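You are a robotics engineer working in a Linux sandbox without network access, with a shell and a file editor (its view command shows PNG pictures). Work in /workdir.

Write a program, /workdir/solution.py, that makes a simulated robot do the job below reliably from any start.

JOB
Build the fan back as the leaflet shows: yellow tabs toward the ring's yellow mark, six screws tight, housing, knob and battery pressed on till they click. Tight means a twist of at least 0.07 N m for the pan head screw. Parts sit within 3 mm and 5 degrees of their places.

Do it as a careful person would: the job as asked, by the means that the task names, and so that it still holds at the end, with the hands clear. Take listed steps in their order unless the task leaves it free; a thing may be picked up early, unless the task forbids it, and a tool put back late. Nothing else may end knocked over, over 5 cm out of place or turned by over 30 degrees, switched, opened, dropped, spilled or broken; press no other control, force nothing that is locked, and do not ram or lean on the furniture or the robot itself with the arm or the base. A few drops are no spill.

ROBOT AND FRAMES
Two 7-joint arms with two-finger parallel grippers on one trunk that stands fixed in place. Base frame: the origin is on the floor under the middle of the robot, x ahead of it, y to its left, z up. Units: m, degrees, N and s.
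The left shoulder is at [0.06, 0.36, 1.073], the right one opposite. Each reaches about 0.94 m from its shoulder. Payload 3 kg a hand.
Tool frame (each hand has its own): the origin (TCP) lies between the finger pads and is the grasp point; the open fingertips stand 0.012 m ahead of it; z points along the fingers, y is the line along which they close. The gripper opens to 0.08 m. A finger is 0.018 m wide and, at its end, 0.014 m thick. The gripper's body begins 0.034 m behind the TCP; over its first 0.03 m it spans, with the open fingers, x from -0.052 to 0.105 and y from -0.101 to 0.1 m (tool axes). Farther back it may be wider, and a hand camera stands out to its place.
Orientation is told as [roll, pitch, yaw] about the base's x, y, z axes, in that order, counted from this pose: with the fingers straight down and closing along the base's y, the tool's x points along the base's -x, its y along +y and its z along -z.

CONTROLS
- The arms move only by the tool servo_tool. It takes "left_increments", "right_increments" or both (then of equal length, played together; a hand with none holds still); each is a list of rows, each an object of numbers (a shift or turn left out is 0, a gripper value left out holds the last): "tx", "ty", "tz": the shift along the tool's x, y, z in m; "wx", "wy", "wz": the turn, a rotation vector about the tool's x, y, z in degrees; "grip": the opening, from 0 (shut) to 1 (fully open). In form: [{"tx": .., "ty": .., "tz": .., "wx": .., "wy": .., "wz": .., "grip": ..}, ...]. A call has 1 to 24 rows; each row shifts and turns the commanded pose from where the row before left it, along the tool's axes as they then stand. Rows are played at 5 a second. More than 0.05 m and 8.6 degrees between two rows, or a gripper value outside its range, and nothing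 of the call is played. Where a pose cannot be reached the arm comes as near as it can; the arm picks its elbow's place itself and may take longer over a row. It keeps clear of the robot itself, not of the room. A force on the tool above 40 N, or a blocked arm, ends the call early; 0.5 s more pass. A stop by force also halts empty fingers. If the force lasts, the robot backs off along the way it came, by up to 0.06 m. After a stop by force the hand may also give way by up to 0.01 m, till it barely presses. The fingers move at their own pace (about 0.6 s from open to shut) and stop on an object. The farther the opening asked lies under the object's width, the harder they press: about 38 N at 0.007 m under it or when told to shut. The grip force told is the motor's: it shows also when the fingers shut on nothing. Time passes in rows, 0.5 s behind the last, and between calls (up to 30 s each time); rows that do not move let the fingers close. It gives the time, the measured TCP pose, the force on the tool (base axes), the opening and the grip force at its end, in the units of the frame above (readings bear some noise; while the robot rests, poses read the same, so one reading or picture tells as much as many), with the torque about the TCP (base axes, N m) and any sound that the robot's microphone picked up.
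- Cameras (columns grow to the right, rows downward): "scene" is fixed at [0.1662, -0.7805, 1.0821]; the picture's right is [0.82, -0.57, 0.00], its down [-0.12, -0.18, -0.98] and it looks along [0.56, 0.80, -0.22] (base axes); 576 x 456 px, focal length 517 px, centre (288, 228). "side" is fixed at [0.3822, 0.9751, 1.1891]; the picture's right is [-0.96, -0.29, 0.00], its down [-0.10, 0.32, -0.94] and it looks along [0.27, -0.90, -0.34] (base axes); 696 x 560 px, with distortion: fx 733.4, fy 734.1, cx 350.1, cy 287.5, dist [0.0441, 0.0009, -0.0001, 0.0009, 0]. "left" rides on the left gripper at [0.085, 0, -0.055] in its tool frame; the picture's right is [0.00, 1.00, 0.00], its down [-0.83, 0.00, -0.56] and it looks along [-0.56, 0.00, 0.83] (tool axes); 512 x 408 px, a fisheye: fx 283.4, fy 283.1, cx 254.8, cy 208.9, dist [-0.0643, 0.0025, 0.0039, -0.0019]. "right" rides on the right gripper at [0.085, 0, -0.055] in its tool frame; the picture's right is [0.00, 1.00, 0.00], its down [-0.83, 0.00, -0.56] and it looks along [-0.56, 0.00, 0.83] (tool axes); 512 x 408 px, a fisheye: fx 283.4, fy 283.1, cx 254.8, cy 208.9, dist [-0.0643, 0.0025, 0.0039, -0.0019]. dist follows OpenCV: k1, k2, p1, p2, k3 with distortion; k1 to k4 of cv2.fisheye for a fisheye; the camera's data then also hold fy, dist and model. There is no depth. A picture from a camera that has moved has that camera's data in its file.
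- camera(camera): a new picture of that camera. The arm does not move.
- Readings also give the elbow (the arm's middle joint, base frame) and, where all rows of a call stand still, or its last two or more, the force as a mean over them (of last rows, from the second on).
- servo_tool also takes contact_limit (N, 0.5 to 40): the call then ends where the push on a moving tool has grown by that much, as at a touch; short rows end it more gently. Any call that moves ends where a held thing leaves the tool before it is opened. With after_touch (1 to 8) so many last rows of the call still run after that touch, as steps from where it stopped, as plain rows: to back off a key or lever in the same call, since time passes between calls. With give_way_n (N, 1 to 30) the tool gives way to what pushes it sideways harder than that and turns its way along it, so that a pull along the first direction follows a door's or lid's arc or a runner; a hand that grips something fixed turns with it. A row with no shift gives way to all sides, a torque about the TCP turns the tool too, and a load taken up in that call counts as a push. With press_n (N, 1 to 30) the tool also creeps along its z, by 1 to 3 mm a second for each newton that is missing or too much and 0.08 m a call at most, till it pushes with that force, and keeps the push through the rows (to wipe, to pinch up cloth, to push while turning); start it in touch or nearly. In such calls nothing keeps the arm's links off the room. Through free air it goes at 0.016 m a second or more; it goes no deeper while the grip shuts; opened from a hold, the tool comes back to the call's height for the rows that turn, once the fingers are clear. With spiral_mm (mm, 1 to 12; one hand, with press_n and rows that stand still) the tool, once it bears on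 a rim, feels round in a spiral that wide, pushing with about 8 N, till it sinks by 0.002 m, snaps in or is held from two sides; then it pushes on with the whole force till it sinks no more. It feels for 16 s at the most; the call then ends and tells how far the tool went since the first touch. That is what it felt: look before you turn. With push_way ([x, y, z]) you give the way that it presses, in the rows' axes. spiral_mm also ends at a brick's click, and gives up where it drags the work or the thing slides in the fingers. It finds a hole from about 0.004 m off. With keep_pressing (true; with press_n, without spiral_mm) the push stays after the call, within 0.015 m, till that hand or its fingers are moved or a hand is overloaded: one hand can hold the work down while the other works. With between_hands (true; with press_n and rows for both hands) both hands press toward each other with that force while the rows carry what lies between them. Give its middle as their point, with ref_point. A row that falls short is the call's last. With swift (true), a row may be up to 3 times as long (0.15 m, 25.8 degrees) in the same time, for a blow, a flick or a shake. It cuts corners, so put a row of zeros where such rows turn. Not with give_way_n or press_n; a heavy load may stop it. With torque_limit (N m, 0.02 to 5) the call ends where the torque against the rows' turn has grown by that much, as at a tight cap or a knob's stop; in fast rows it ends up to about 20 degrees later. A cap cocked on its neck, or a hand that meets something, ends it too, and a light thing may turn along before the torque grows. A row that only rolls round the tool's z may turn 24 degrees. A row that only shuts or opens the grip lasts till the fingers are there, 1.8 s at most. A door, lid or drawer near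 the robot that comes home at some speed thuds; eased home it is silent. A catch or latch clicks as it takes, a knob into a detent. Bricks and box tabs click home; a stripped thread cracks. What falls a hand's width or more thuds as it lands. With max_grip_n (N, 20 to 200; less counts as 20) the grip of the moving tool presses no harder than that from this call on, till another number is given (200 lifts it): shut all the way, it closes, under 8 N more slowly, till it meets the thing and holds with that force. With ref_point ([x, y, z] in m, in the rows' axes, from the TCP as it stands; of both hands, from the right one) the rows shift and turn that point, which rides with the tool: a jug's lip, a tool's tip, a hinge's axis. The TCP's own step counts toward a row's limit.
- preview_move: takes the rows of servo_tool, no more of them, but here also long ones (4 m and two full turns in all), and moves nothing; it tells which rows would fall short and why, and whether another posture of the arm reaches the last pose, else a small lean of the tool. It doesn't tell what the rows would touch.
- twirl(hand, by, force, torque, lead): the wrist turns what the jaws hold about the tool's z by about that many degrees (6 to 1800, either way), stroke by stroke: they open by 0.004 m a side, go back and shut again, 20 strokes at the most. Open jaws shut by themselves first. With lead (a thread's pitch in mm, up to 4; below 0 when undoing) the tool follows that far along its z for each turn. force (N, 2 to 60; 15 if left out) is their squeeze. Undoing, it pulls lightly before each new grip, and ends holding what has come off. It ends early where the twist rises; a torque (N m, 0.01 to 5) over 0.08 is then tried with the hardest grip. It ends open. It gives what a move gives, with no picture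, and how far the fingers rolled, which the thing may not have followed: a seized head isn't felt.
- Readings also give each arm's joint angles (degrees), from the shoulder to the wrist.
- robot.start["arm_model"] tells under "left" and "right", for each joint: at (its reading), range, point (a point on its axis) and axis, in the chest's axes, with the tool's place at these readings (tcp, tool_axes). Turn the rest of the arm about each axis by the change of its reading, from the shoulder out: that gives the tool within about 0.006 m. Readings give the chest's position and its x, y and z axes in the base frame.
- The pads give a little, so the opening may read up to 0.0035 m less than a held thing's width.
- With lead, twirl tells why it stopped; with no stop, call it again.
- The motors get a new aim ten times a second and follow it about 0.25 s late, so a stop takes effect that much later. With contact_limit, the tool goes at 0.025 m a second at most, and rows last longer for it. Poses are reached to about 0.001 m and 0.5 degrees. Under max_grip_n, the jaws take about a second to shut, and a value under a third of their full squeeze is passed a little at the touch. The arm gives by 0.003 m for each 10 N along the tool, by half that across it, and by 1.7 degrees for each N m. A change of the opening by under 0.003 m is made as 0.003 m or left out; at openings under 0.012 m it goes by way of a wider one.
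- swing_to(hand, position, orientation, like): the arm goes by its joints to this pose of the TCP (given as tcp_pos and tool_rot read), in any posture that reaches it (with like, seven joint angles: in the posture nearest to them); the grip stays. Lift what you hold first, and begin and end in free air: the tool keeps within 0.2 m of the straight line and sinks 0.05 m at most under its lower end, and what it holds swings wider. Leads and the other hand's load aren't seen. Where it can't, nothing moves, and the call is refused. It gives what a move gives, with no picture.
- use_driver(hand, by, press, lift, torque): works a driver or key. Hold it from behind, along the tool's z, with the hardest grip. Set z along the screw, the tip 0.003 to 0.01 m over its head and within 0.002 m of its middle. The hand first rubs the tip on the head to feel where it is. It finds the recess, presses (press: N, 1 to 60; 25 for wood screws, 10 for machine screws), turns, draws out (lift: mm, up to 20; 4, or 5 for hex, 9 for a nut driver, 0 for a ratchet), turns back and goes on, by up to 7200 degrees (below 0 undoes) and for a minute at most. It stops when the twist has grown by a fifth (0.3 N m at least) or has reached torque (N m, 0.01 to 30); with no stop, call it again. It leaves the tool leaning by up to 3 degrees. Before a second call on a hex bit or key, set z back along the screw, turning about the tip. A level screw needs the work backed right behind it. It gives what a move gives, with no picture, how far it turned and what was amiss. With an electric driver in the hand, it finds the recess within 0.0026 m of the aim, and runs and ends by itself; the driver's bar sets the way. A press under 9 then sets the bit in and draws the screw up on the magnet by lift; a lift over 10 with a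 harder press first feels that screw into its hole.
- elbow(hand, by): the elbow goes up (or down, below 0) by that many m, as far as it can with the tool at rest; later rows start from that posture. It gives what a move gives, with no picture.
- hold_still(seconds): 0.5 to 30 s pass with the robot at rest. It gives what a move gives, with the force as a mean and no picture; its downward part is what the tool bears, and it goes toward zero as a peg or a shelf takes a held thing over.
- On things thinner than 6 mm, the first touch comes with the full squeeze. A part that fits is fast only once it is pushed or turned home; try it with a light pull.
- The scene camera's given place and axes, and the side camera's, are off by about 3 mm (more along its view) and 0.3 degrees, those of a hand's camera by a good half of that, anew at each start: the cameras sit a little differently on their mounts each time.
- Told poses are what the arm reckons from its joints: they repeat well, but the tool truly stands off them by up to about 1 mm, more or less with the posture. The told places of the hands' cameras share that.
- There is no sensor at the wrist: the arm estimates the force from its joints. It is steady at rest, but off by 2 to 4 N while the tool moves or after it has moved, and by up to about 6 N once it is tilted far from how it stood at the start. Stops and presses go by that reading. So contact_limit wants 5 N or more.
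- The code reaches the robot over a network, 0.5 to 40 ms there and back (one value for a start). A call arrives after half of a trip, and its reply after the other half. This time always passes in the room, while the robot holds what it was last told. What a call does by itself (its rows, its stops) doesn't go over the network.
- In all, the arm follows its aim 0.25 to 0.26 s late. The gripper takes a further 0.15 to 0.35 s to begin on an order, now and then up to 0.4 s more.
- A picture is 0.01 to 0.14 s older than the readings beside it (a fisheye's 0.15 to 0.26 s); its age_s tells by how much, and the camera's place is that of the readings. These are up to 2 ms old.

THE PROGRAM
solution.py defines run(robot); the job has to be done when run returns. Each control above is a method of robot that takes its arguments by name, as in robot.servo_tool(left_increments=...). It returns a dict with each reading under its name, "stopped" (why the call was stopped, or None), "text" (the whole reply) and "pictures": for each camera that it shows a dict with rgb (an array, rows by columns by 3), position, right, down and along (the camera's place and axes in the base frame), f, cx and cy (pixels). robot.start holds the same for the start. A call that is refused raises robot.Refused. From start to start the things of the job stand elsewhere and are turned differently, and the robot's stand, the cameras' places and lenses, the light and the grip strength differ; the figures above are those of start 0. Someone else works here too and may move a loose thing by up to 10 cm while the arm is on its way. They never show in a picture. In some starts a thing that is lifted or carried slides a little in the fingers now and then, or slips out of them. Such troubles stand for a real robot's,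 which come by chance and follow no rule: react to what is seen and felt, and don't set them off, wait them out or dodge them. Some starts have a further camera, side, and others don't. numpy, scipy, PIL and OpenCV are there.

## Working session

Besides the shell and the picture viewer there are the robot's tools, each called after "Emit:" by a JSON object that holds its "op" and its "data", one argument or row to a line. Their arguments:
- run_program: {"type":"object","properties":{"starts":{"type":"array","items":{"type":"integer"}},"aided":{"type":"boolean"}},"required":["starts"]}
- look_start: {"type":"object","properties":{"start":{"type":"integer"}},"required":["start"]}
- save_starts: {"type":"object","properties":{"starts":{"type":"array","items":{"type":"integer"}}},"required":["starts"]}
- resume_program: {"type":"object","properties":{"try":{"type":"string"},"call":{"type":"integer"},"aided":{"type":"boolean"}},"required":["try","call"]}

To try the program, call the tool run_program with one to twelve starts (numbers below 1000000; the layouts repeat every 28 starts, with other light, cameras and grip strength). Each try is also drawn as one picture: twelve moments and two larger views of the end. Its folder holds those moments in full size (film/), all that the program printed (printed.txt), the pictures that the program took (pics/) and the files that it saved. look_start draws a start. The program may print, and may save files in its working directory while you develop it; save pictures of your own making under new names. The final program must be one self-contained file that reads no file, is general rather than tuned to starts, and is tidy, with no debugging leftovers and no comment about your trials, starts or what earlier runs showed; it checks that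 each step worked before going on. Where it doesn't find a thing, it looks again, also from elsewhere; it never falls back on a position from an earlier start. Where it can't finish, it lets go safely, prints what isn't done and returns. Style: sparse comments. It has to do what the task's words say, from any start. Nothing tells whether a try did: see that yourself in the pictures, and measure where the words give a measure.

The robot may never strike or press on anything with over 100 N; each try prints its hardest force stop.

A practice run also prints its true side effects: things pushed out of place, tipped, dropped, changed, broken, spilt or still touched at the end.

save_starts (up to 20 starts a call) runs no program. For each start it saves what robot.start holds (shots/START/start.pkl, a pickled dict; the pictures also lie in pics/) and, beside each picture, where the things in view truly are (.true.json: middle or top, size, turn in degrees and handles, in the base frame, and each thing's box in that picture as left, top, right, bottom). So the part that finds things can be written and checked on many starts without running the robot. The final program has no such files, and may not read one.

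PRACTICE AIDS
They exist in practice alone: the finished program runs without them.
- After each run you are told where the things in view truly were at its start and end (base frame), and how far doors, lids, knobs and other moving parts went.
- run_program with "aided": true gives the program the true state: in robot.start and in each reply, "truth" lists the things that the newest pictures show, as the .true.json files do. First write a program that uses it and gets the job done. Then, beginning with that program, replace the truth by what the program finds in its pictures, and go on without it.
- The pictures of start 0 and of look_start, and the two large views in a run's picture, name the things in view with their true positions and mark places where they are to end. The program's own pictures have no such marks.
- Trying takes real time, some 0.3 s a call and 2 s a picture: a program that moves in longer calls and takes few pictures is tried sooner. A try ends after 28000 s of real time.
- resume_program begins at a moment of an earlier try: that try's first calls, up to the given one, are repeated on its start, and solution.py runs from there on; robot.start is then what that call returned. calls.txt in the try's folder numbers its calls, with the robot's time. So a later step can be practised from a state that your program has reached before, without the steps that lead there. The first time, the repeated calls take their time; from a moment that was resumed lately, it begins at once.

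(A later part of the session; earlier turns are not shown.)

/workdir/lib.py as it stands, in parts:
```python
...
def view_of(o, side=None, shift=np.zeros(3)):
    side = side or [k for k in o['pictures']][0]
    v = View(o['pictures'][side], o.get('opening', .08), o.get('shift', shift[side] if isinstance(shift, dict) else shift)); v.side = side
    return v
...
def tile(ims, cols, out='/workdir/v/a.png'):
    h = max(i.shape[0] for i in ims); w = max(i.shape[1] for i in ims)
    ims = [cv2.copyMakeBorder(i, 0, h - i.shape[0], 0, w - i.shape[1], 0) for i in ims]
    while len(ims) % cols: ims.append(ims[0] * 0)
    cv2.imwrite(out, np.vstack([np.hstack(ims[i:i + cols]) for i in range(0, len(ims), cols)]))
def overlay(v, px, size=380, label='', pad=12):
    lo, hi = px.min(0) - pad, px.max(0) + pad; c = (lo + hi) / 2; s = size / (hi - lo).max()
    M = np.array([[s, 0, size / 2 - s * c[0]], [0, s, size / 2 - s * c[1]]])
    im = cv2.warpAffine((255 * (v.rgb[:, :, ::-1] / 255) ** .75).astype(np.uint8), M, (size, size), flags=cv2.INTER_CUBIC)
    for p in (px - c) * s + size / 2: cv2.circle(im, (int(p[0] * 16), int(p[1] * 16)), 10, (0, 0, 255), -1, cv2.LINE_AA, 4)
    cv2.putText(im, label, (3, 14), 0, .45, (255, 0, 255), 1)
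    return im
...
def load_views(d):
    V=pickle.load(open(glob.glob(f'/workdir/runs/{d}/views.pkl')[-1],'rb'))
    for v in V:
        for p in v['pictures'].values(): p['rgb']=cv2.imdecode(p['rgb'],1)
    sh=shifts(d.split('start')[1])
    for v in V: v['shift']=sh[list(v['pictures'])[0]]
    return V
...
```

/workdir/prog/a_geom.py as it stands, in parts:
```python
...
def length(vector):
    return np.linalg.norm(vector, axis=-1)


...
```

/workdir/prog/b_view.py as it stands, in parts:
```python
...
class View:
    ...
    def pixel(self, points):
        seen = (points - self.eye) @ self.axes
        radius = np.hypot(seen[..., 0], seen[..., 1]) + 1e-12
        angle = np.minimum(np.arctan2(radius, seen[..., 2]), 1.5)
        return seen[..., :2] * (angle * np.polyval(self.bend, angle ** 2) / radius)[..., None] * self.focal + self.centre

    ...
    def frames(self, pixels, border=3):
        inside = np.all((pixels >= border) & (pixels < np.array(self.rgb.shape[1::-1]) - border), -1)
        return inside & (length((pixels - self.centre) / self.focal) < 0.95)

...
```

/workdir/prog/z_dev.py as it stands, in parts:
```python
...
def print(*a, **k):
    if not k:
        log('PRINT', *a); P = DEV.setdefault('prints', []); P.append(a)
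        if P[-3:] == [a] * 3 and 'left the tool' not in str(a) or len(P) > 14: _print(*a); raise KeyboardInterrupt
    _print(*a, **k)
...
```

```bash
cd /workdir && sed -n 271,520p prog/f_job.py; cat prog/z_dev.py; cat lib.py
```

```text
    def seat_screw(self, hole, via):
        """Puts a screw into the hole. If it is far from the block, the hands pass it on in the hole `via`."""
        guard, seats = self['guard'], self.hole_seats(hole)
        if hole in self.seated:
            return
        if via and via not in self.seated:
            self.seat_screw(via, None)
        elif not via and not self.ready_screws():
            self.stand_screw()
        if via and self.direct(self.seated[via], guard.pose @ seats).hand is None:
            return
        screw = self.fetch([self.seated[via]] if via else self.ready_screws(), guard.pose @ seats)
        seat = seats[self.choose(screw, guard.pose @ seats)]
        self.sight_hole(hole, self.look(apply(guard.pose, hole), guard.pose @ seat @ inverse(screw.local), 0.16))
        self.insert(screw, guard, seat, 0.007)

    def ready_screws(self):
        return [screw for screw in self.screws if screw.carrier is self['block']]

    @property
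    def seated(self):
        return {hole: screw for hole in RING_HOLES + HANDLE_HOLES for screw in self.screws
                if screw.carrier is self['guard'] and length(screw.local[:2, 3] - hole[:2]) < 0.01}

    def driver_goals(self, guard_pose, hole):
        return any_yaw(pose(apply(guard_pose, hole) + UP * 0.005))

    def within_reach(self, holes, guard_pose):
        """The holes that can be served with the guard in that pose: the cost, and the hole to pass the screw on in."""
        guard = self['guard']
        actual, guard.local = guard.local, inverse(guard.carrier.pose) @ guard_pose
        relief, guard.local = Relief(self.all_but(self['driver'], *self.screws)), actual
        sources = np.array([self['block'].pose @ pose((0, 0, 0.012))] + [guard_pose @ pose(hole - UP * 0.008) for hole in holes])
        seating = np.array([[plan.cost for plan in self.plan(sources, guard_pose @ self.hole_seats(hole),
                                                             GRASPS['standing screw'], relief)] for hole in holes])
        seating[:, 1:] += seating[:, 0] + 1.5
        driving = [self.plan(self['driver'].pose[None], self.driver_goals(guard_pose, hole), GRASPS['driver'], relief)[0].cost
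                   for hole in holes]
        note('reach', yaw_of(guard_pose), seating.min(1), driving)
        return {hole: (costs.min() + cost, [None, *holes][costs.argmin()])
                for hole, costs, cost in zip(holes, seating, driving) if costs.min() < 10 and cost < 6}

    def fasten(self, holes):
        for _ in range(8):
            holes = [hole for hole in holes if hole not in self.tight]
            if not holes:
                return
            near = self.attempt(self.present, holes)
            for hole in sorted(near, key=lambda hole: near[hole] is None):
                self.attempt(self.seat_screw, hole, near[hole])
            for hole in near:
                self.attempt(self.tighten, hole)
            self.attempt(self.return_driver)
        raise GiveUp('a screw does not stay in its hole')

    def tighten(self, hole):
        driver, guard = self['driver'], self['guard']
        if hole not in self.seated:
            return
        if driver.carrier is not None and self.placing_costs(driver, self.driver_goals(guard.pose, hole)).min() > 4:
            self.return_driver()
        if driver.carrier is None:
            self.fetch([driver], self.driver_goals(guard.pose, hole))
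        hand, choice = self.hand, self.choose(driver, self.driver_goals(guard.pose, hole))
        self.bring(driver, self.driver_goals(guard.pose, hole)[choice], 0.016)
        view = hand.picture()
        self.update(driver, view)
        self.sight_hole(hole, view)
        head = self.find_recess(self.seated[hole], self.driver_goals(guard.pose, hole)[choice])
        clicked = any('click' in hand.press(14, 8)['text'] for _ in range(5) if driver.place[2] > head - 0.0088)
        note('driven', driver, self.driver_goals(guard.pose, hole)[choice])
        home = driver.place[2] < apply(guard.pose, hole)[2] + 0.005 or driver.place[2] < head - 0.006
        self.draw_out()
        if not (clicked and home):
            raise Setback('the screw is not tight')
        self.seated[hole].local = pose(hole - UP * TIGHT_DEPTH)
        self.tight.add(hole)
        self['ring'].put(guard.pose @ inverse(SEATS['guard'][1]), guard)

    def sight_hole(self, hole, view):
        """Corrects the fan's pose from the view, most closely at that hole."""
        guard, handle = self['guard'], self['handle']
        seen = self.update(guard, view)
        solids = guard.solids + [solid.moved(handle.local) for solid in handle.solids if handle.carrier is guard]
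        others = [thing for thing in self.all_but(handle) if thing is not guard]
        frame, score = fit(solids, guard.pose, [view], sliding(0.0025), others, hole, 0.03)
        note('update', guard, view, frame, score, others)
        if score > 0.55:
            guard.put(frame, guard.carrier)
        elif not seen:
            raise Setback('a screw hole is not to be seen')

    def find_recess(self, screw, goal):
        """Dabs at a screw's head until the bit sinks into the recess; tells the height of the head."""
        hand, driver = self.hand, self['driver']
        places = plane_points(goal[:3, 3], (0.012, 0.012), 0.0005, 0)[..., :2].reshape(-1, 2)
        hand.follow(shifted(goal @ inverse(driver.local), UP * 0.012))
        target, dabs = goal[:2, 3] + 0.003 * hand.aim[:2, 1], []
        tip = driver.place
        for _ in range(24):
            hand.follow(shifted(hand.aim, np.append(target - tip[:2], 0)))
            touched = hand.probe((goal @ inverse(driver.local))[2, 3] - 0.0035, 0.0015, 5)
            tip = driver.place
            note('dab', np.round((tip - goal[:3, 3]) * 1000, 1), touched)
            dabs.append((tip[:2], tip[2] if touched else 0))
            head, odds = max(BENCH, *(height for _, height in dabs)), np.exp(-length(places - goal[:2, 3]) / 0.0012)
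            if head < goal[2, 3] + 0.001:
                if len(dabs) == 6:
                    self.screws.remove(screw)
                    raise Setback('there is no screw in the hole')
                head = goal[2, 3] + 0.0047
            elif 0.0011 < head - dabs[-1][1] < 0.0036:
                return head
            for place, height in dabs:
                nearest, farthest = [(1.3, 5.6), (0, 1.3), (5, 99)][np.digitize(head - height, (0.0011, 0.0036))]
                odds[np.abs(length(places - place) * 2000 - nearest - farthest) > farthest - nearest] *= 0.03
            target = places[ndimage.gaussian_filter(odds.reshape(49, 49), 1.5).argmax()]
            hand.lift(max(head, goal[2, 3] + 0.005) + 0.004 - tip[2])
        raise Setback('the bit did not find the recess')

    def draw_out(self):
        """Eases the twist off the bit, or else it would lift the fan."""
        hand, tip, down = self.hand, self['driver'].place, self.hand.aim[2, 3]
        for _ in range(4):
            hand.lift(0.006)
            for _ in range(4):
                hand.follow(swivelled(hand.aim, tip, UP * np.copysign(5, hand.reading('wrist_torque')[2] + 0.2)))
                if abs(hand.reading('wrist_torque')[2]) < 0.3:
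                    break
            before = self.beside_tip()
            hand.follow(*(shifted(swivelled(hand.aim, tip, UP * (step % 2 * 2)), UP * 0.0025 * step) for step in range(1, 9)))
            likeness = np.corrcoef(before, self.beside_tip())[0, 1]
            note('likeness', likeness.round(2), hand.reading('contact_force')[2].round())
            if likeness < 0.6:
                return
            hand.probe(down - 0.002)
        raise GiveUp('the bit sticks in a screw')

    def beside_tip(self):
        """What the camera shows on both sides of the driver's tip; it stays the same if the fan hangs on the bit."""
        view = self.hand.picture()
        points = np.vstack([plane_points((0, side), (0.02, 0.01), 0.001, 0) for side in (-0.018, 0.018)])
        light = view.sample(view.log.mean(2), apply(self['driver'].pose, points))
        return (light - cv2.GaussianBlur(light, (0, 0), 4)).ravel()

    def return_driver(self):
        driver, goal = self['driver'], self['stand'].pose @ DRIVER_SEAT
        if driver.carrier is not None:
            next(height for height in self.dabs(driver, goal, 0.002, 0.068, 24) if height < 0.022)
            self.let_go(driver, goal)

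    # The fan and its parts

    def fan_pose(self, yaw):
        return self['jig'].pose @ flat((0, 0, 0.012), yaw) @ SEATS['guard'][1]

    def present(self, holes):
        """Turns the fan in its jig if that brings more of the holes within reach; tells which are."""
        near = self.within_reach(holes, self['guard'].pose)
        if self.tight and sum(cost < 7 for cost, _ in near.values()) < len(holes):
            yaw = max(FAN_YAWS, key=lambda yaw: sum(30 - cost for cost, _ in self.within_reach(holes, self.fan_pose(yaw)).values()))
            self.turn_fan(yaw)
            near = self.within_reach(holes, self['guard'].pose)
        if not near:
            raise GiveUp('a screw hole is out of reach')
        limit = 7 if len(near) == len(holes) and max(cost for cost, _ in near.values()) < 7 else 4
        easiest = sorted(near, key=lambda hole: near[hole][0])[:2]
        return {hole: via for hole, (cost, via) in near.items() if cost < limit or hole in easiest}

    def turn_fan(self, yaw):
        guard, goal = self['guard'], self.fan_pose(yaw)
        if angle_between(goal, guard.pose) > 20:
            choices = [grasp for grasp in GRASPS['guard'] if 'handle' not in self.mounted or grasp.before[0, 0] > 0.5]
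            plan = self.plan(guard.pose[None], goal[None], choices, Relief(self.all_but(guard)))[0]
            note('plan', guard, plan, True)
            if plan.hand is None or not self.pick_up(guard, plan):
                raise Setback('no grasp suits the fan')
            self.lower_fan(yaw)

    def lower_fan(self, yaw):
        guard, goal = self['guard'], self.fan_pose(yaw)
        self.nestle(guard, goal, 0.022)
        self.let_go(guard, goal, self['jig'])
        self.observe(guard, self.hand.aim)

    def nestle(self, thing, goal, lift):
        for height in self.dabs(thing, goal, 0.0022, lift, 7):
            if height > 0.0018:
                self.feel_in(thing, goal, 6, 3)
                height = self.sink(thing, goal)
            if height < 0.0018:
                return

    def mount(self, name):
        if name in self.mounted:
            return
        part, base, seat = self[name], self[SEATS[name][0]], SEATS[name][1]
        seats = any_yaw(seat) if name == 'knob' else seat[None]
        if name == 'guard':
            self.sight_ring()
        self.fetch([part], base.pose @ seats)
        seat = seats[self.choose(part, base.pose @ seats)]
        if name != 'guard':
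            tool = base.pose @ seat @ inverse(part.local)
            self.update(base, self.look(tool[:3, 3], tool, 0.13))
        goal = base.pose @ seat
        if name in ('guard', 'handle'):
            self.nestle(part, goal, 0.012)
        else:
            self.snap_on(part, goal)
        self.let_go(part, goal, self['jig'] if name == 'guard' else base)
        seen = self.observe(part, flat(self.hand.aim[:3, 3], tool_angles(self.hand.aim)[2]) @ pose(axes=FINGERS_DOWN))
        if name != 'guard':
            part.local = seat
        if not seen and name in ('guard', 'handle'):
            part.put(part.pose)
            raise Setback(f'the {name} did not stay in its place')
        self.mounted.add(name)

    def snap_on(self, part, goal):
        self.bring(part, goal, 0.019 if part.kind == 'housing' else 0.012)
        self.sink(part, goal, 0)
        for force in (28, 30, 30):
            self.feel_in(part, goal, force, 4)
            if 'heard: snap' in self.link.reply['text']:
                return
        raise Setback(f'the {part.kind} did not click')


def run(robot):
    job = Job(robot)
    try:
        job.build()
    except GiveUp as reason:
        print(f'Stopped, since {reason}. Not done: {", ".join(job.left_to_do())}.')
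        for _ in range(3):
            with suppress(Setback, GiveUp):
                job.recover()
                break
    for hand in job.hands.values():
        with suppress(Setback):
            job.park(hand)


import pickle, base64, zlib, sys, traceback, time
DEV = {'job': None, 'log': open('log.txt', 'w'), 'views': [], 'states': [], 'events': [], 'calls': 0, 'truth': {}}
NAMES = {'control housing': 'housing', 'domed wire guard': 'guard', 'electric cross screwdriver': 'driver', 'pan head screw': 'screw', 'ribbed speed knob': 'knob', 'short carry handle': 'handle', 'small battery': 'battery', 'rim ring': 'ring'}
MID = {'housing': .0165, 'guard': .037, 'driver': .153, 'screw': .009, 'knob': .0085, 'handle': .023, 'battery': .022, 'ring': .016}
def mm(v): return (np.asarray(v) * 1000).round(1).tolist()
def log(*a):
    print('%d %.0f' % (DEV['calls'], DEV['job'].link.reply['clock']), *a, file=DEV['log'], flush=True)
def err(thing, frame=None):
    frame = thing.pose if frame is None else frame; T = DEV['job'].link.reply.get('truth', [])
    if thing.kind == 'driver':
        return ['tiperr %s ax %s' % (mm(np.array(t['pivot']) - frame[:3, 3]), t['axis'][:2] + [t['now']]) for t in T if t['name'].endswith('shaft')]
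    c = apply(frame, (0, 0, MID.get(thing.kind, 0))); T = [t for t in T if NAMES.get(t['name']) == thing.kind]
    if not T: return ''
    t = min(T, key=lambda t: length(t['centre'] - c))
    return 'err %s yaw %.1f tilt %s' % (mm(t['centre'] - c), 0 if thing.kind in ('screw', 'knob') else wrap(t.get('yaw', 0) - yaw_of(frame)), t.get('tilt'))
def state(J):
    ref = lambda c: None if c is None else c.side if isinstance(c, Hand) else c.kind
    return dict(things=[(t.kind, t.local, ref(t.carrier)) for t in J.all_but()], foreign=J.foreign, hand=J.hand.side,
                hands={k: (h.aim, h.lens_shift, tuple(h.grasp) if h.grasp else None) for k, h in J.hands.items()}, calls=DEV['calls'],
                sets={k: set(v) for k, v in vars(J).items() if isinstance(v, set)}, start={k: v for k, v in J.link.reply.items() if k != 'pictures'})
def restore(J, s):
    L = [Thing(k, l, [] if k == 'backdrop' else None) for k, l, _ in s['things']]
    J.things = {t.kind: t for t in L if t.kind != 'screw'}; J.screws = [t for t in L if t.kind == 'screw']
    for t, (_, _, c) in zip(L, s['things']): t.carrier = {**J.hands, **J.things}.get(c)
    J.floor = plane_points(J['jig'].place, (0.45, 0.7), 0.005, BENCH); J.foreign = s['foreign']
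    J['backdrop'].solids = backdrop(J.floor, J.foreign, J['jig'].place[0] + 0.16)
    J.hand = J.hands[s['hand']]; vars(J).update({k: set(v) for k, v in s['sets'].items()})
    for k, (a, l, g) in s['hands'].items(): h = J.hands[k]; h.aim, h.lens_shift, h.grasp = a, l, g and Grasp(*g)
def note(what, *a):
    J = DEV['job']; h = J.hand
    if what == 'step':
        log('STEP', *a); DEV['states'].append({**state(J), 'step': a})
        if a[0] == STOP: raise KeyboardInterrupt
    elif what == 'plan': log(' plan', attitude(a[0].kind, a[0].pose), mm(a[0].place), a[1].hand and a[1].hand.side, '%.1f' % a[1].cost, 'direct' if a[2] else 'detour', a[1].hand and tool_angles(a[0].pose @ a[1].grasp.before).round())
    elif what == 'update':
        log('  see', a[0].kind, 'v%d' % a[1].number, '%.2f' % a[3], *([] if a[2] is None else [mm(a[2][:3, 3] - a[0].place), '%.1f' % wrap(yaw_of(a[2]) - yaw_of(a[0].pose)), err(a[0], a[2])]), DEV.pop('fit', ''))
        DEV['events'].append(dict(what=what, index=(J.all_but() + [a[0]]).index(a[0]), view=a[1].number, frame=a[2], score=a[3], **state(J)))
    elif what == 'picture': DEV['events'].append(dict(what=a[0], view=a[1].number, **state(J))); log('  picture', a[0], a[1].number)
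    elif what == 'gripped': log('  gripped w %.1f' % (h.width * 1000), 'z %.1f' % ((h.pose - a[0].pose @ a[1].before)[2, 3] * 1000), err(a[0], h.pose @ inverse(a[1].after)))
    elif what in ('brought', 'sunk', 'felt', 'driven'):
        log('  ' + what, mm(a[0].place - a[1][:3, 3]), 'F', h.reading('contact_force').round().tolist(), h.reading('wrist_torque').round(2).tolist() if what == 'driven' else '', 'w %.1f' % (h.width * 1000), err(a[0]), tool_angles(h.pose).round() if what == 'brought' else '')
    elif what == 'swinging': DEV['swing'] = J.link.reply['clock'], np.abs(h.reading('joint angles') - a[0]).max()
    elif what == 'swung':
        t = J.link.reply['clock'] - DEV['swing'][0] - DEV['think']
        if t > 2.0 + DEV['swing'][1] / 40: log('  slow swing %.1f s for %.0f' % (t, DEV['swing'][1]))
        d = h.reading('joint angles') - a[1]
        if np.abs(d).max() > 6 or apart(h.pose, a[0]) > .003: log('  swung off', d.round(), mm(apart(h.pose, a[0])))
    elif what == 'route':
        if len(a[0]) > 2: log('  route via', len(a[0]) - 2)
    elif what == 'screws': log('  screws', [(round(float(s), 2), *([] if f is None else [attitude('screw', f)[0], *(apply(f, (0, 0, .009))[:2] * 1000).round().astype(int).tolist()])) for f, s in a[0]])
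    elif what == 'screw fit': DEV['fit'] = [float(x) for x in a[0]]
    else: log(' ', what, *[np.round(x, 1).tolist() if what == 'reach' else x for x in a])
_call, _picture, _init, _run, _print = Link.call, Hand.picture, Job.__init__, run, print
def call(self, name, **k):
    DEV['calls'] += 1; DEV['think'] = time.process_time() - DEV.get('cpu', 0); r = _call(self, name, **k); DEV['cpu'] = time.process_time()
    for t in r.get('truth', []): DEV['truth'][t['name']] = t
    x = [l for l in r['text'].split('\n') if 'heard' in l or 'reach' in l or 'stopped' in l and 'as much as was asked' not in l]
    if x: log('   !', ' / '.join(x).replace('; the commanded pose is now the measured one', '')[:170])
    return r
def picture(self):
    v = _picture(self); v.number = len(DEV['views'])
    DEV['views'].append(dict(pictures={self.side: self.link.reply['pictures'][self.side]}, opening=v.opening, shift=self.lens_shift, truth=self.link.reply.get('truth', [])))
    return v
def init(self, robot):
    s = RESUME and pickle.loads(zlib.decompress(base64.b64decode(RESUME)))
    if s: robot.start.update({**s['start'], **robot.start})
    _init(self, robot); DEV['job'] = self
    if s: restore(self, s); DEV['calls'] = s['calls']
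def print(*a, **k):
    if not k:
        log('PRINT', *a); P = DEV.setdefault('prints', []); P.append(a)
        if P[-3:] == [a] * 3 and 'left the tool' not in str(a) or len(P) > 14: _print(*a); raise KeyboardInterrupt
    _print(*a, **k)
Link.call, Hand.picture, Job.__init__ = call, picture, init
def run(robot):
    t = time.process_time()
    try: _run(robot)
    except KeyboardInterrupt: pass
    except Exception: print(traceback.format_exc()[-900:])
    log('END cpu %.0f' % (time.process_time() - t)); DEV['states'].append({**state(DEV['job']), 'step': ('end',)})
    pickle.dump({k: DEV[k] for k in ('states', 'events', 'truth')}, open('states.pkl', 'wb'))
    for v in DEV['views']:
        for p in v['pictures'].values(): p['rgb'] = cv2.imencode('.jpg', np.ascontiguousarray(p['rgb']), [1, 97, cv2.IMWRITE_JPEG_SAMPLING_FACTOR, cv2.IMWRITE_JPEG_SAMPLING_FACTOR_444])[1]
    pickle.dump(DEV['views'], open('views.pkl', 'wb'))
import glob, pickle, time, sys
_src = ''.join(open(f).read() for f in sorted(glob.glob('/workdir/prog/[a-y]_*.py')))
open('/workdir/v/whole.py', 'w').write(_src)
exec(compile(_src, '/workdir/v/whole.py', 'exec'))
def view_of(o, side=None, shift=np.zeros(3)):
    side = side or [k for k in o['pictures']][0]
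    v = View(o['pictures'][side], o.get('opening', .08), o.get('shift', shift[side] if isinstance(shift, dict) else shift)); v.side = side
    return v
NAMES = {'control housing': 'housing', 'domed wire guard': 'guard', 'electric cross screwdriver': 'driver', 'pan head screw': 'screw', 'ribbed speed knob': 'knob', 'short carry handle': 'handle', 'small battery': 'battery', 'rim ring': 'ring'}
def truths(P):
    d = {}
    for o in P:
        for t in o['truth']:
            if t['name'] in NAMES: d[(t['name'], tuple(t['centre']))] = t
    out = {}
    for t in d.values(): out.setdefault(NAMES[t['name']], []).append(t)
    return out
SURVEYS = sorted(glob.glob('/workdir/runs/0[12][09]_*/survey.pkl'))
def tile(ims, cols, out='/workdir/v/a.png'):
    h = max(i.shape[0] for i in ims); w = max(i.shape[1] for i in ims)
    ims = [cv2.copyMakeBorder(i, 0, h - i.shape[0], 0, w - i.shape[1], 0) for i in ims]
    while len(ims) % cols: ims.append(ims[0] * 0)
    cv2.imwrite(out, np.vstack([np.hstack(ims[i:i + cols]) for i in range(0, len(ims), cols)]))
def overlay(v, px, size=380, label='', pad=12):
    lo, hi = px.min(0) - pad, px.max(0) + pad; c = (lo + hi) / 2; s = size / (hi - lo).max()
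    M = np.array([[s, 0, size / 2 - s * c[0]], [0, s, size / 2 - s * c[1]]])
    im = cv2.warpAffine((255 * (v.rgb[:, :, ::-1] / 255) ** .75).astype(np.uint8), M, (size, size), flags=cv2.INTER_CUBIC)
    for p in (px - c) * s + size / 2: cv2.circle(im, (int(p[0] * 16), int(p[1] * 16)), 10, (0, 0, 255), -1, cv2.LINE_AA, 4)
    cv2.putText(im, label, (3, 14), 0, .45, (255, 0, 255), 1)
    return im
NOTES = []
def note(*a): NOTES.append(a)

exec(''.join(open('/workdir/prog/z_dev.py').read().split('def restore')[1].split('def note')[0].join(['def restore',''])))
def load_views(d):
    V=pickle.load(open(glob.glob(f'/workdir/runs/{d}/views.pkl')[-1],'rb'))
    for v in V:
        for p in v['pictures'].values(): p['rgb']=cv2.imdecode(p['rgb'],1)
    sh=shifts(d.split('start')[1])
    for v in V: v['shift']=sh[list(v['pictures'])[0]]
    return V
@lru_cache
def shifts(n):
    for f in sorted(glob.glob(f'/workdir/runs/*_start{n}/log.txt')):
        if 'find_ring' in open(f).read(300):
            V=pickle.load(open(f.replace('log.txt','views.pkl'),'rb'))[:4]
            for v in V:
                for p in v['pictures'].values(): p['rgb']=cv2.imdecode(p['rgb'],1)
            return {list(v['pictures'])[0]:lens_shift(view_of({**v,'shift':np.zeros(3)})) for v in V}
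def load_states(d): return pickle.load(open(sorted(glob.glob(f'/workdir/runs/{d}/states.pkl'))[-1],'rb'))
def job_of(s):
    import types
    J=Job(types.SimpleNamespace(start=s['start'])); restore(J,s); return J
```

```bash
cd /workdir && cat lg lgs ev.py ed.py build.py; ls runs | tail -20; tail -60 runs/037_start135/log.txt | cut -c1-200
```

```text
#!/bin/bash
# lg RUN [fromcall [tocall]]
awk -v a=${2:-0} -v b=${3:-99999} '$1>=a && $1<=b' /workdir/runs/$1/log.txt | grep -v "  find \|  spots\|  screws \|it sank and bears" | sed -E "s/\(the readings are from after the stop\)//; s/; the commanded pose is now the measured one//; s/yaw -?0.0 //; s/tilt 0 ?//; s/\['tiperr//; s/'\]//; s/^([0-9]+) [0-9]+ +/\1 /; s/\.0?([], ])/\1/g; s/, / /g; s/ +/ /g; s/-0([] ])/0\1/g; s/\[ /[/g; s/([[ -])0\./\1./g" | cut -c1-170
#!/bin/bash
# one line per step
./lg "$@" | awk '{n=$1; $1=""; if ($2=="STEP") printf "\n%s%s", n, $0; else printf " |%s", $0}' | sed 's/ STEP//; s/  */ /g' | cut -c1-${W:-1100}; echo
"""ev.py RUN view... : crops of update events with overlay"""
from lib import *
def crop(d,nums,size=320,pad=40):
    V=load_views(d); S=load_states(d); ims=[]
    for e in S['events']:
        if e['view'] in nums and e['what']=='update':
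            J=job_of(e); t=J.all_but()[e['index']]; v=view_of(V[e['view']]); f=e['frame'] if e['frame'] is not None else t.pose
            p=visible_outline(v,t.solids,f,[])[0]
            if not len(p): p=apply(f,t.solids[0].points)
            ims.append(overlay(v,v.pixel(p[::2]),size,'v%d %s %.2f'%(e['view'],v.side,e['score']),pad))
    return ims
if __name__=='__main__':
    ims=[]
    for a in sys.argv[1:]:
        d,n=a.split(':'); ims+=crop(d,[int(x) for x in n.split(',')])
    tile(ims,min(4,len(ims)))
import glob
def rep(old,new,count=1):
    hits=[f for f in glob.glob('/workdir/prog/*.py') if old in open(f).read()]
    assert len(hits)==1,(hits,old[:80]); s=open(hits[0]).read(); assert count==0 or s.count(old)==count,(s.count(old),old[:80])
    open(hits[0],'w').write(s.replace(old,new))
def fn(head,new):
    """replace the def/class that starts with `head` (incl. indent)"""
    hits=[f for f in glob.glob('/workdir/prog/[a-y]*.py') if '\n'+head in open(f).read()]
    assert len(hits)==1,(hits,head); L=open(hits[0]).read().split('\n')
    i=[k for k,l in enumerate(L) if l.startswith(head)]; assert len(i)==1,head; i=i[0]; ind=len(head)-len(head.lstrip()); j=i+1
    while j<len(L) and (not L[j].strip() or len(L[j])-len(L[j].lstrip())>ind): j+=1
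    e=j
    while not L[e-1].strip(): e-=1
    L[i:(e if new else j)]=new.strip('\n').split('\n') if new else []
    open(hits[0],'w').write('\n'.join(L).rstrip('\n')+'\n')
"""build.py final | dev [stop=STEP] [resume=RUNDIR:CALL]"""
import sys, glob, re, pickle, base64, zlib
src=''.join(open(f).read() for f in sorted(glob.glob('/workdir/prog/[a-y]_*.py')))
o=dict(a.split('=') for a in sys.argv[2:])
if sys.argv[1]=='final':
    src=''.join(l for l in src.splitlines(True) if not l.lstrip().startswith('note('))
else:
    res=None
    if 'resume' in o:
        d,c=o['resume'].split(':'); s=[s for s in pickle.load(open(glob.glob(f'/workdir/runs/{d}/states.pkl')[0],'rb'))['states'] if s['calls']==int(c)][0]
        res=base64.b64encode(zlib.compress(pickle.dumps(s))).decode()
    src+=f'\nSTOP={o.get("stop")!r}\nRESUME={res!r}\n'+open('/workdir/prog/z_dev.py').read()
if 'exp' in o: src+=open('/workdir/exp/'+o['exp']+'.py').read()
compile(src,'s','exec'); open('/workdir/solution.py','w').write(src); print(len(src.splitlines()),'lines')
033_start4
033_start6
033_start9
034_start19
035_start19
035_start4
035_start9
035_start92
036_start103
036_start9
036_start91
036_start92
037_start112
037_start113
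037_start117
037_start120
037_start127
037_start129
037_start130
037_start135
1228 1746   find battery [[0.74, 0.6], [0.74, 0.6], [0.46, 0.44], [0.45, 0.44]]
1228 1746   find knob [[0.87, 0.58]]
1228 1746   spots [23]
1228 1746   spots []
1228 1746   spots [16]
1228 1746   spots []
1228 1746   screws [(0.77, 'l', 681, -419), (0.65, 'l', 750, 140)]
1235 1768   see screw v116 0.00 [0.51, 0.45, 0.58]
1243 1780   see screw v117 0.00 
1257 1797   swung off [-11.  -0.  11.   0.   0.  -0.  -0.] 0.6
1258 1798   swung off [-18.   0.  18.  -0.  -0.   0.   0.] 0.5
1268 1809   route via 1
1270 1813   swung off [ 8. -0. -8.  0.  0. -0. -0.] 1.5
1283 1828   spots []
1283 1828   spots []
1283 1828   spots []
1283 1828   spots []
1283 1828   screws []
1283 1828 PRINT tighten: not to be seen: a screw
1322 1881   find housing [[0.48, 0.62], [0.69, 0.62], [0.31, 0.5], [0.34, 0.5]]
1322 1881   find battery [[0.74, 0.6], [0.74, 0.6], [0.46, 0.43], [0.46, 0.43]]
1322 1881   find knob [[0.86, 0.56]]
1322 1881   spots [23]
1322 1881   spots []
1322 1881   spots []
1322 1881   spots []
1322 1881   screws [(0.77, 'l', 681, -418)]
1329 1900   see screw v133 0.00 [0.77, 0.69, 0.62]
1339 1909   swung off [-9. -0.  9.  0.  1. -0. -1.] 0.5
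1340 1911   swung off [-16.  -0.  16.   0.   1.  -0.  -0.] 0.4
1341 1912   swung off [-22.  -0.  22.   0.  -0.  -0.   1.] 0.8
1351 1921   route via 1
1353 1925   swung off [ 7. -0. -7.  0.  0. -0.  0.] 0.7
1366 1941   spots [16]
1366 1941   spots []
1366 1941   spots []
1366 1941   spots []
1366 1941   screws [(0.6, 'l', 444, 146)]
1374 1960   see screw v141 0.46 [3.6, 7.4, 0.0] -174.9 err [68.7, 55.9, 34.5] yaw 0.0 tilt 0 [0.44, 0.46, 0.21]
1374 1960 PRINT tighten: not to be seen: a screw
1411 2001   find housing [[0.47, 0.63], [0.67, 0.63], [0.3, 0.5], [0.3, 0.5]]
1411 2001   find battery [[0.74, 0.6], [0.74, 0.6], [0.44, 0.44], [0.46, 0.44]]
1411 2001   find knob [[0.87, 0.56]]
1411 2001   spots [21]
1411 2001   spots []
1411 2001   spots []
1411 2001   spots []
1411 2001   screws [(0.77, 'l', 681, -418)]
1418 2022   see screw v150 0.00 [0.77, 0.68, 0.61]
1430 2034   swung off [-11.  -0.  10.   0.   0.  -0.  -0.] 0.5
1431 2036   swung off [-17.   0.  17.  -0.  -0.   0.   0.] 0.4
1441 2047   route via 1
1443 2051   swung off [ 7.  0. -7. -0.  0.  0.  0.] 1.1
1456 2068   spots [16]
1456 2068   spots []
1456 2068   spots []
1456 2068   spots []
1456 2068   screws [(0.59, 'l', 445, 148)]
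1456 2068 PRINT tighten: not to be seen: a screw
1456 2068 END cpu 360
```

```bash
cd /workdir && ls runs/037_start135 runs/037_start135/film | head -40; sed -n '1090,1102p;1180,1192p' runs/037_start135/calls.txt | cut -c1-250
```

```text
runs/037_start135:
calls.txt
film.png
log.txt
printed.txt
solution.py
states.pkl
views.pkl
1090 1547.1 s swing_to
1091 1548.6 s swing_to
1092 1550.1 s servo_tool
1093 1550.1 s camera
1094 1551.5 s swing_to
1095 1552.2 s servo_tool
1096 1552.2 s camera
1097 1566.3 s swing_to
1098 1567.6 s swing_to
1099 1569.2 s servo_tool
1100 1569.8 s servo_tool
1101 1570.8 s servo_tool
1102 1572.5 s swing_to
1180 1675.0 s swing_to
1181 1675.7 s servo_tool
1182 1675.7 s camera
1183 1688.8 s swing_to
1184 1690.3 s swing_to
1185 1691.8 s swing_to
1186 1694.3 s swing_to
1187 1695.7 s swing_to
1188 1697.2 s swing_to
1189 1698.7 s servo_tool
1190 1699.4 s servo_tool
1191 1701.0 s servo_tool
1192 1702.7 s swing_tols: cannot access 'runs/037_start135/film': No such file or directory
```

```bash
cd /workdir && ./lg 037_start135 1010 1228 | cut -c1-150; grep -n "screws \|find " runs/037_start135/log.txt | sed -n '8,20p' | cut -c1-200
```

```text
1019 gripped w 42 z -.9 [.1 -.2 .9] ax [.02 0 -10090.6]
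1026 brought [.5 .1 16.2] F [-1 -3 -1] w 42 [.1 -.5 .5] ax [.02 0 -10090.6] [0 -30 0]
1028 see driver v83 .78 [-2 -.9 .1] 0 [2.1 .5 1.1] ax [.02 0 -10090.6] 
1028 see guard v83 .66 [-3.8 -2.1 0] -.4 err [2.3 .7 0] yaw .3 
1028 see guard v83 .71 [.2 -.7 0] 0 err [2.1 1.4 0] yaw .3 
1031 dab [.2 1.3 .5] True
1034 dab [-1.9 -5.4 -3.4] False
1037 dab [.4 1.6 .6] True
1040 dab [4.6 -3.5 -3.3] False
1043 dab [-6.9 2.3 -3.8] False
1046 dab [7.6 1.6 -3.7] False
1046 PRINT tighten: there is no screw in the hole
1053 brought [.4 -.4 68.3] F [-2 -2 1] w 42 [0 0 .7] ax [.02 0 -10090.6] [0 -30 0]
1055 sunk [.3 .8 -.8] F [-3 -1 6] w 42 [-.8 -.2 .8] ax [.02 0 -10090.6] 
1099 ! stopped in row 6 (right hand): the force on the tool passed its limit at 67 N 
1099 PRINT tighten: stopped in row 6 (right hand): the force on the tool passed its limit at 67 N 
1145 see screw v100 .00 [.76 .67 .6]
1156 swung off [-10 0 10 0 0 0 0] .4
1157 swung off [-16 0 16 0 0 0 0] 1.1
1167 route via 1
1169 swung off [6 0 -6 0 0 0 0] 1.0
1189 ! stopped in row 6 (right hand): the force on the tool passed its limit at 47 N 
1189 PRINT tighten: stopped in row 6 (right hand): the force on the tool passed its limit at 47 N 
13:66 82   find knob [[0.87, 0.6]]
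15:66 82   screws [(0.93, 'l', 772, -121), (0.93, 'l', 468, -114), (0.92, 'l', 498, -189), (0.92, 'l', 728, -148), (0.91, 'l', 560, -271), (0.87, 'l', 573, -306)]
126:513 732   find guard [[0.64, 0.49], [0.64, 0.4], [0.4, 0.34], [0.36, 0.32]]
127:513 732   find housing [[0.48, 0.63], [0.7, 0.63], [0.3, 0.5], [0.29, 0.5]]
128:513 732   find battery [[0.74, 0.59], [0.74, 0.59], [0.46, 0.43], [0.46, 0.43]]
129:513 732   find handle [[0.69, 0.61], [0.53, 0.38], [0.55, 0.3], [0.54, 0.29]]
130:513 732   find knob [[0.87, 0.6]]
132:513 732   screws [(0.93, 'l', 774, -128)]
313:1096 1552   find housing [[0.48, 0.64], [0.7, 0.64], [0.3, 0.5], [0.32, 0.5]]
314:1096 1552   find battery [[0.74, 0.6], [0.74, 0.6], [0.45, 0.44], [0.46, 0.44]]
315:1096 1552   find knob [[0.86, 0.57]]
320:1096 1552   screws [(0.64, 'l', 769, -243)]
323:1138 1614   find housing [[0.48, 0.62], [0.7, 0.62], [0.31, 0.49], [0.34, 0.49]]
```

```bash
cd /workdir && ./lg 037_start135 880 1018 | cut -c1-170; grep -h " dab " runs/03[67]_*/log.txt | awk '{print $6, $7}' | sort -n | awk '{printf "%s%s ", $1, substr($2,1,1)}' | cut -c1-1500
```

```text
882 ! heard: click
882 driven [1.6 1.2 -2.6] F [-2 -3 10] [.14 -.22 .94] w 41.9 [-1.7 .3 .1] ax [0 0 -10065.5] 
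889 likeness .19 .0
889 STEP return_driver ()
894 brought [-.3 -.3 67.9] F [-2 -1 0] w 42 [-1.4 .2 .1] ax [.01 0 -10065.5] [0 -30 1]
896 sunk [1 .8 -.1] F [0 -2 1] w 42 [-.7 .1 .1] ax [0 0 -10090.6] 
898 STEP present ([(-.07 -.045 .0723) (-.07 .045 .0723)],)
898 reach -90.5 [0 .2] [.1 .1]
898 STEP mount ('handle',)
898 plan handle [458.4 -139.8 750] right 0 direct [0 0 60]
901 swung off [-7 0 7 0 -1 0 0] .6
904 see handle v75 .68 [.8 0 0] -.5 err [-.3 .9 0] yaw 1.2 
913 gripped w 11.9 z 0 err [-.6 1.1 1] yaw .4 tilt 2
920 see guard v76 .62 [1.6 2.6 0] .3 err [-.8 -.4 0] yaw .2 
926 brought [.4 .3 12.2] F [0 -1 0] w 11.9 err [-.6 -.7 .8] yaw .3 tilt 2 [0 0 180]
927 sunk [-.1 .7 .1] F [0 0 1] w 11.9 err [-1.1 -.1 .9] yaw .3 tilt 2 
934 see handle v77 .69 [-.3 1.2 0] .1 err [.2 -.6 1] yaw .1 tilt 3 
934 STEP present ([(-.07 -.045 .0723) (-.07 .045 .0723)],)
934 reach -90.2 [.7 1] [.1 .1]
934 STEP seat_screw ((-.07 -.045 .0723) None)
934 plan standing screw [589.3 -134.8 762] right .8 direct [0 0 90]
939 see block v78 .69 [1.8 -1.4 0] -.1 
939 see screw v78 .99 [0 0 0] -.2 err [-1.1 1.2 0] [.8 .81 .8 .99]
946 gripped w 7.7 z .6 err [-.9 .7 -.6] tilt 5
952 see guard v79 .57 [-.9 -1.8 0] -.3 err [.1 1.3 0] yaw .5 
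952 see guard v79 .74 [-.8 1.5 0] 0 err [.9 -.2 0] yaw .5 
955 brought [-.1 -.2 9.6] F [-2 -2 1] w 7.7 err [-.6 .6 .1] tilt 5 [0 0 90]
956 sunk [0 0 7.6] F [-2 -2 2] w 7.7 err [-.7 .4 .1] tilt 5 
958 sunk [1.1 1 7.7] F [-2 -2 0] w 7.7 err [-.8 .4 0] tilt 5 
960 sunk [-1.2 .9 7.6] F [0 0 1] w 7.7 err [-.5 .5 .1] tilt 5 
962 sunk [1.4 -.4 7.8] F [-1 1 1] w 7.7 err [-1.1 .8 -.1] tilt 5 
964 sunk [-.7 -.7 7.1] F [-2 0 2] w 7.7 err [-1 .1 -.4] tilt 5 
966 sunk [0 1.3 7.7] F [-2 0 1] w 7.7 err [-.7 1.1 0] tilt 5 
968 sunk [.8 -1.6 -1.8] F [-1 1 1] w 7.6 err [-.5 2 -.5] 
970 STEP seat_screw ((-.07 .045 .0723) None)
970 plan standing screw [591.1 -166.2 762] right 1 direct [0 -9 0]
976 see block v80 .69 [-1.4 -.4 0] 0 
976 see screw v80 .96 [0 0 0] .1 err [.3 1.6 0] [.83 .85 .81 .96]
987 gripped w 7.8 z 0 err [.2 .7 1] tilt 5
994 see guard v81 .54 [3.8 -.5 0] .6 err [-1.9 1.3 0] yaw -.1 
994 see guard v81 .71 [.6 1.8 0] 0 err [-2.5 -.5 0] yaw -.1 
997 brought [.3 .3 9.8] F [-2 -2 2] w 7.8 err [-.7 .1 .9] tilt 4 [0 -9 90]
998 sunk [.4 .3 3.4] F [-2 -2 3] w 7.8 err [-.8 .1 1.3] tilt 4 
999 felt [-.1 -1.8 -2.7] F [-2 -2 2] w 7.8 err [-.3 .2 1.4] tilt 1 
1000 sunk [.1 -1.8 -2.7] F [-2 -3 5] w 7.8 err [-.4 .2 1.4] tilt 1 
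1002 STEP tighten ((-.07 -.045 .0723),)
1002 plan driver [729.7 -233.9 756] right .1 direct [0 -30 0]
1009 see stand v82 .76 [-.2 .3 0] -.1 
-3.8]F -3.5- -3.4]F -3.33 -2.92 -2.74 -2.52 -2.54 -1.44 -1.1]T -1.2 -0.85 -0.62 -0.42 -0.44 -0.21 -0.23 -0.11 0.3]T 0.5]T 0.6]T 0.6]T 0.7]T 0.8]T 0.9]T 1.1]T 1.2]T 1.2]T 1.3]T 1.3]T 1.4]T 1.4]T 1.4]T 1.4]T 1.5]T 1.5]T 1.5]T 1.5]T 1.6- 1.6]T 1.6]T 1.8]T 1.9]T 1.9]T 2.] 2.1]T 2.1]T 2.2]T 2.2]T 2.3]T 2.3]T 2.3]T 2.3]T 2.3]T 2.4]T 2.4]T 2.4]T 2.5]T 2.5]T 2.5]T 2.5]T 2.5]T 2.5]T 2.6]T 2.6]T 2.7]T 2.7]T 2.7]T 2.8]T 2.8]T 2.8]T 2.9]T 2.9]T 3.] 3.1]T 3.4]T 3.5]T 3.6]T 3.6]T 3.6]T 3.7]T 3.8]T 3.9- 3.9]T 3.9]T 3.9]T 3.9]T 4.] 4.] 4.1]T 4.1]T 4.2]T 4.2]T 4.2]T 4.2]T 4.2]T 4.3]T 4.3]T 4.3]T 4.3]T 4.3]T 4.3]T 4.3]T 4.4]T 4.4]T 4.4]T 4.4]T 4.5]T 4.5]T 4.5]T 4.5]T 4.6]T 4.6]T 4.7]T 4.7]T 4.8]T 4.9]T 
```

```bash
cd /workdir && export OMP_NUM_THREADS=1 OPENBLAS_NUM_THREADS=1 && python ev.py 037_start135:83,100 && python - <<'E'
from lib import *
V=load_views('037_start135')
a=cv2.imread('v/a.png')
ims=[V[i]['pictures'][list(V[i]['pictures'])[0]]['rgb'][:,:,::-1].copy() for i in (83,100)]
b=np.hstack(ims); a=cv2.resize(a,(b.shape[1],int(a.shape[0]*b.shape[1]/a.shape[1])))
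cv2.imwrite('v/a.png',np.vstack([a,b]))
E
```

```text
Traceback (most recent call last):
  File "/workdir/ev.py", line 15, in <module>
    d,n=a.split(':'); ims+=crop(d,[int(x) for x in n.split(',')])
                           ~~~~^^^^^^^^^^^^^^^^^^^^^^^^^^^^^^^^^^
  File "/workdir/ev.py", line 7, in crop
    J=job_of(e); t=J.all_but()[e['index']]; v=view_of(V[e['view']]); f=e['frame'] if e['frame'] is not None else t.pose
                   ~~~~~~~~~~~^^^^^^^^^^^^
IndexError: list index out of range
```

View /workdir/v/a.png

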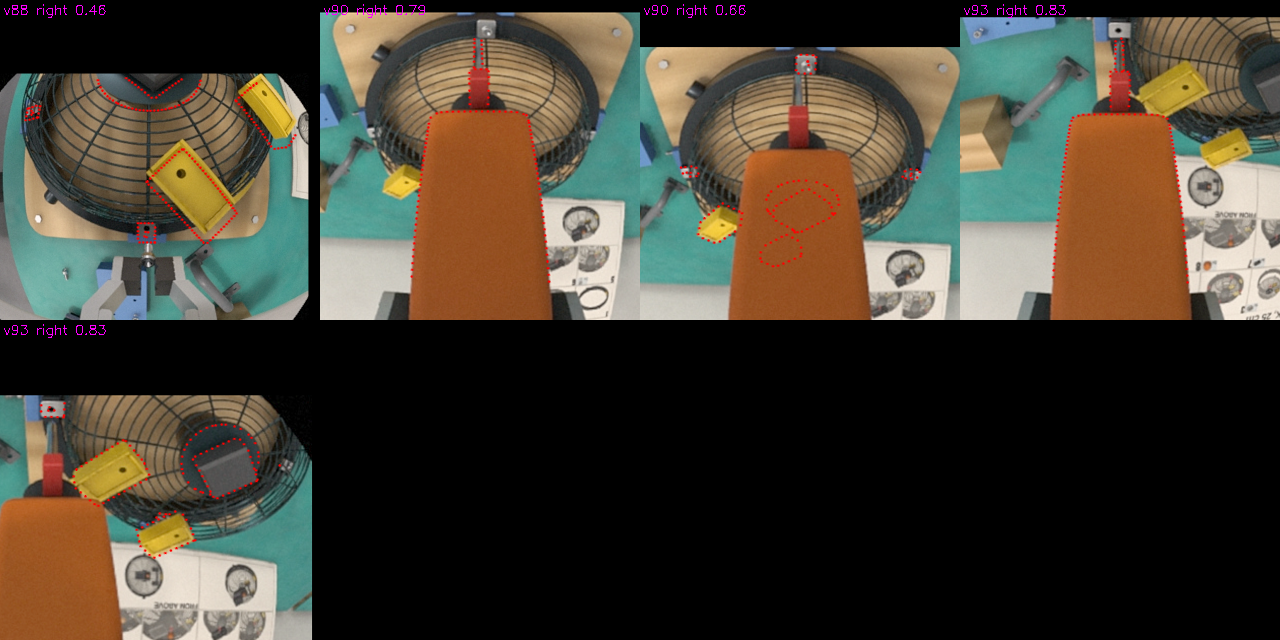

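```bash
cd /workdir && export OMP_NUM_THREADS=1 OPENBLAS_NUM_THREADS=1 && cat > t30.py <<'E'
from lib import *
ims=[]
for d,p in (('037_start127',(.561,.208,.846)),('037_start130',(.601,-.022,.846))):
    V=load_views(d); p=np.array(p); out=[]
    for i,o in enumerate(V):
        T=[t for t in o['truth'] if t['name']=='pan head screw' and length(np.array(t['centre'])-p)<.004]
        if T:
            v=view_of(o); px=v.pixel(p)
            if v.frames(px,20): out.append((length(v.eye-p),i,v,T[0]))
    out.sort(key=lambda x:x[0]); seen=[]
    print(d,out[0][3])
    for dist,i,v,t in out:
        if all(length(v.eye-e)>.03 for e in seen) and len(seen)<4:
            seen.append(v.eye); ims.append(overlay(v,v.pixel(p[None]+[[0,0,.02]]),320,'v%d %.2f'%(i,dist),55))
tile(ims,4)
E
python t30.py
```

```text
037_start127 {'name': 'pan head screw', 'centre': [0.561, 0.208, 0.846], 'size': [0.009, 0.009, 0.018], 'yaw': -122.0, 'tilt': 80, 'foot_top_z': [0.839, 0.854]}
037_start130 {'name': 'pan head screw', 'centre': [0.601, -0.022, 0.846], 'size': [0.009, 0.009, 0.018], 'yaw': -165.0, 'tilt': 80, 'foot_top_z': [0.839, 0.854]}
```

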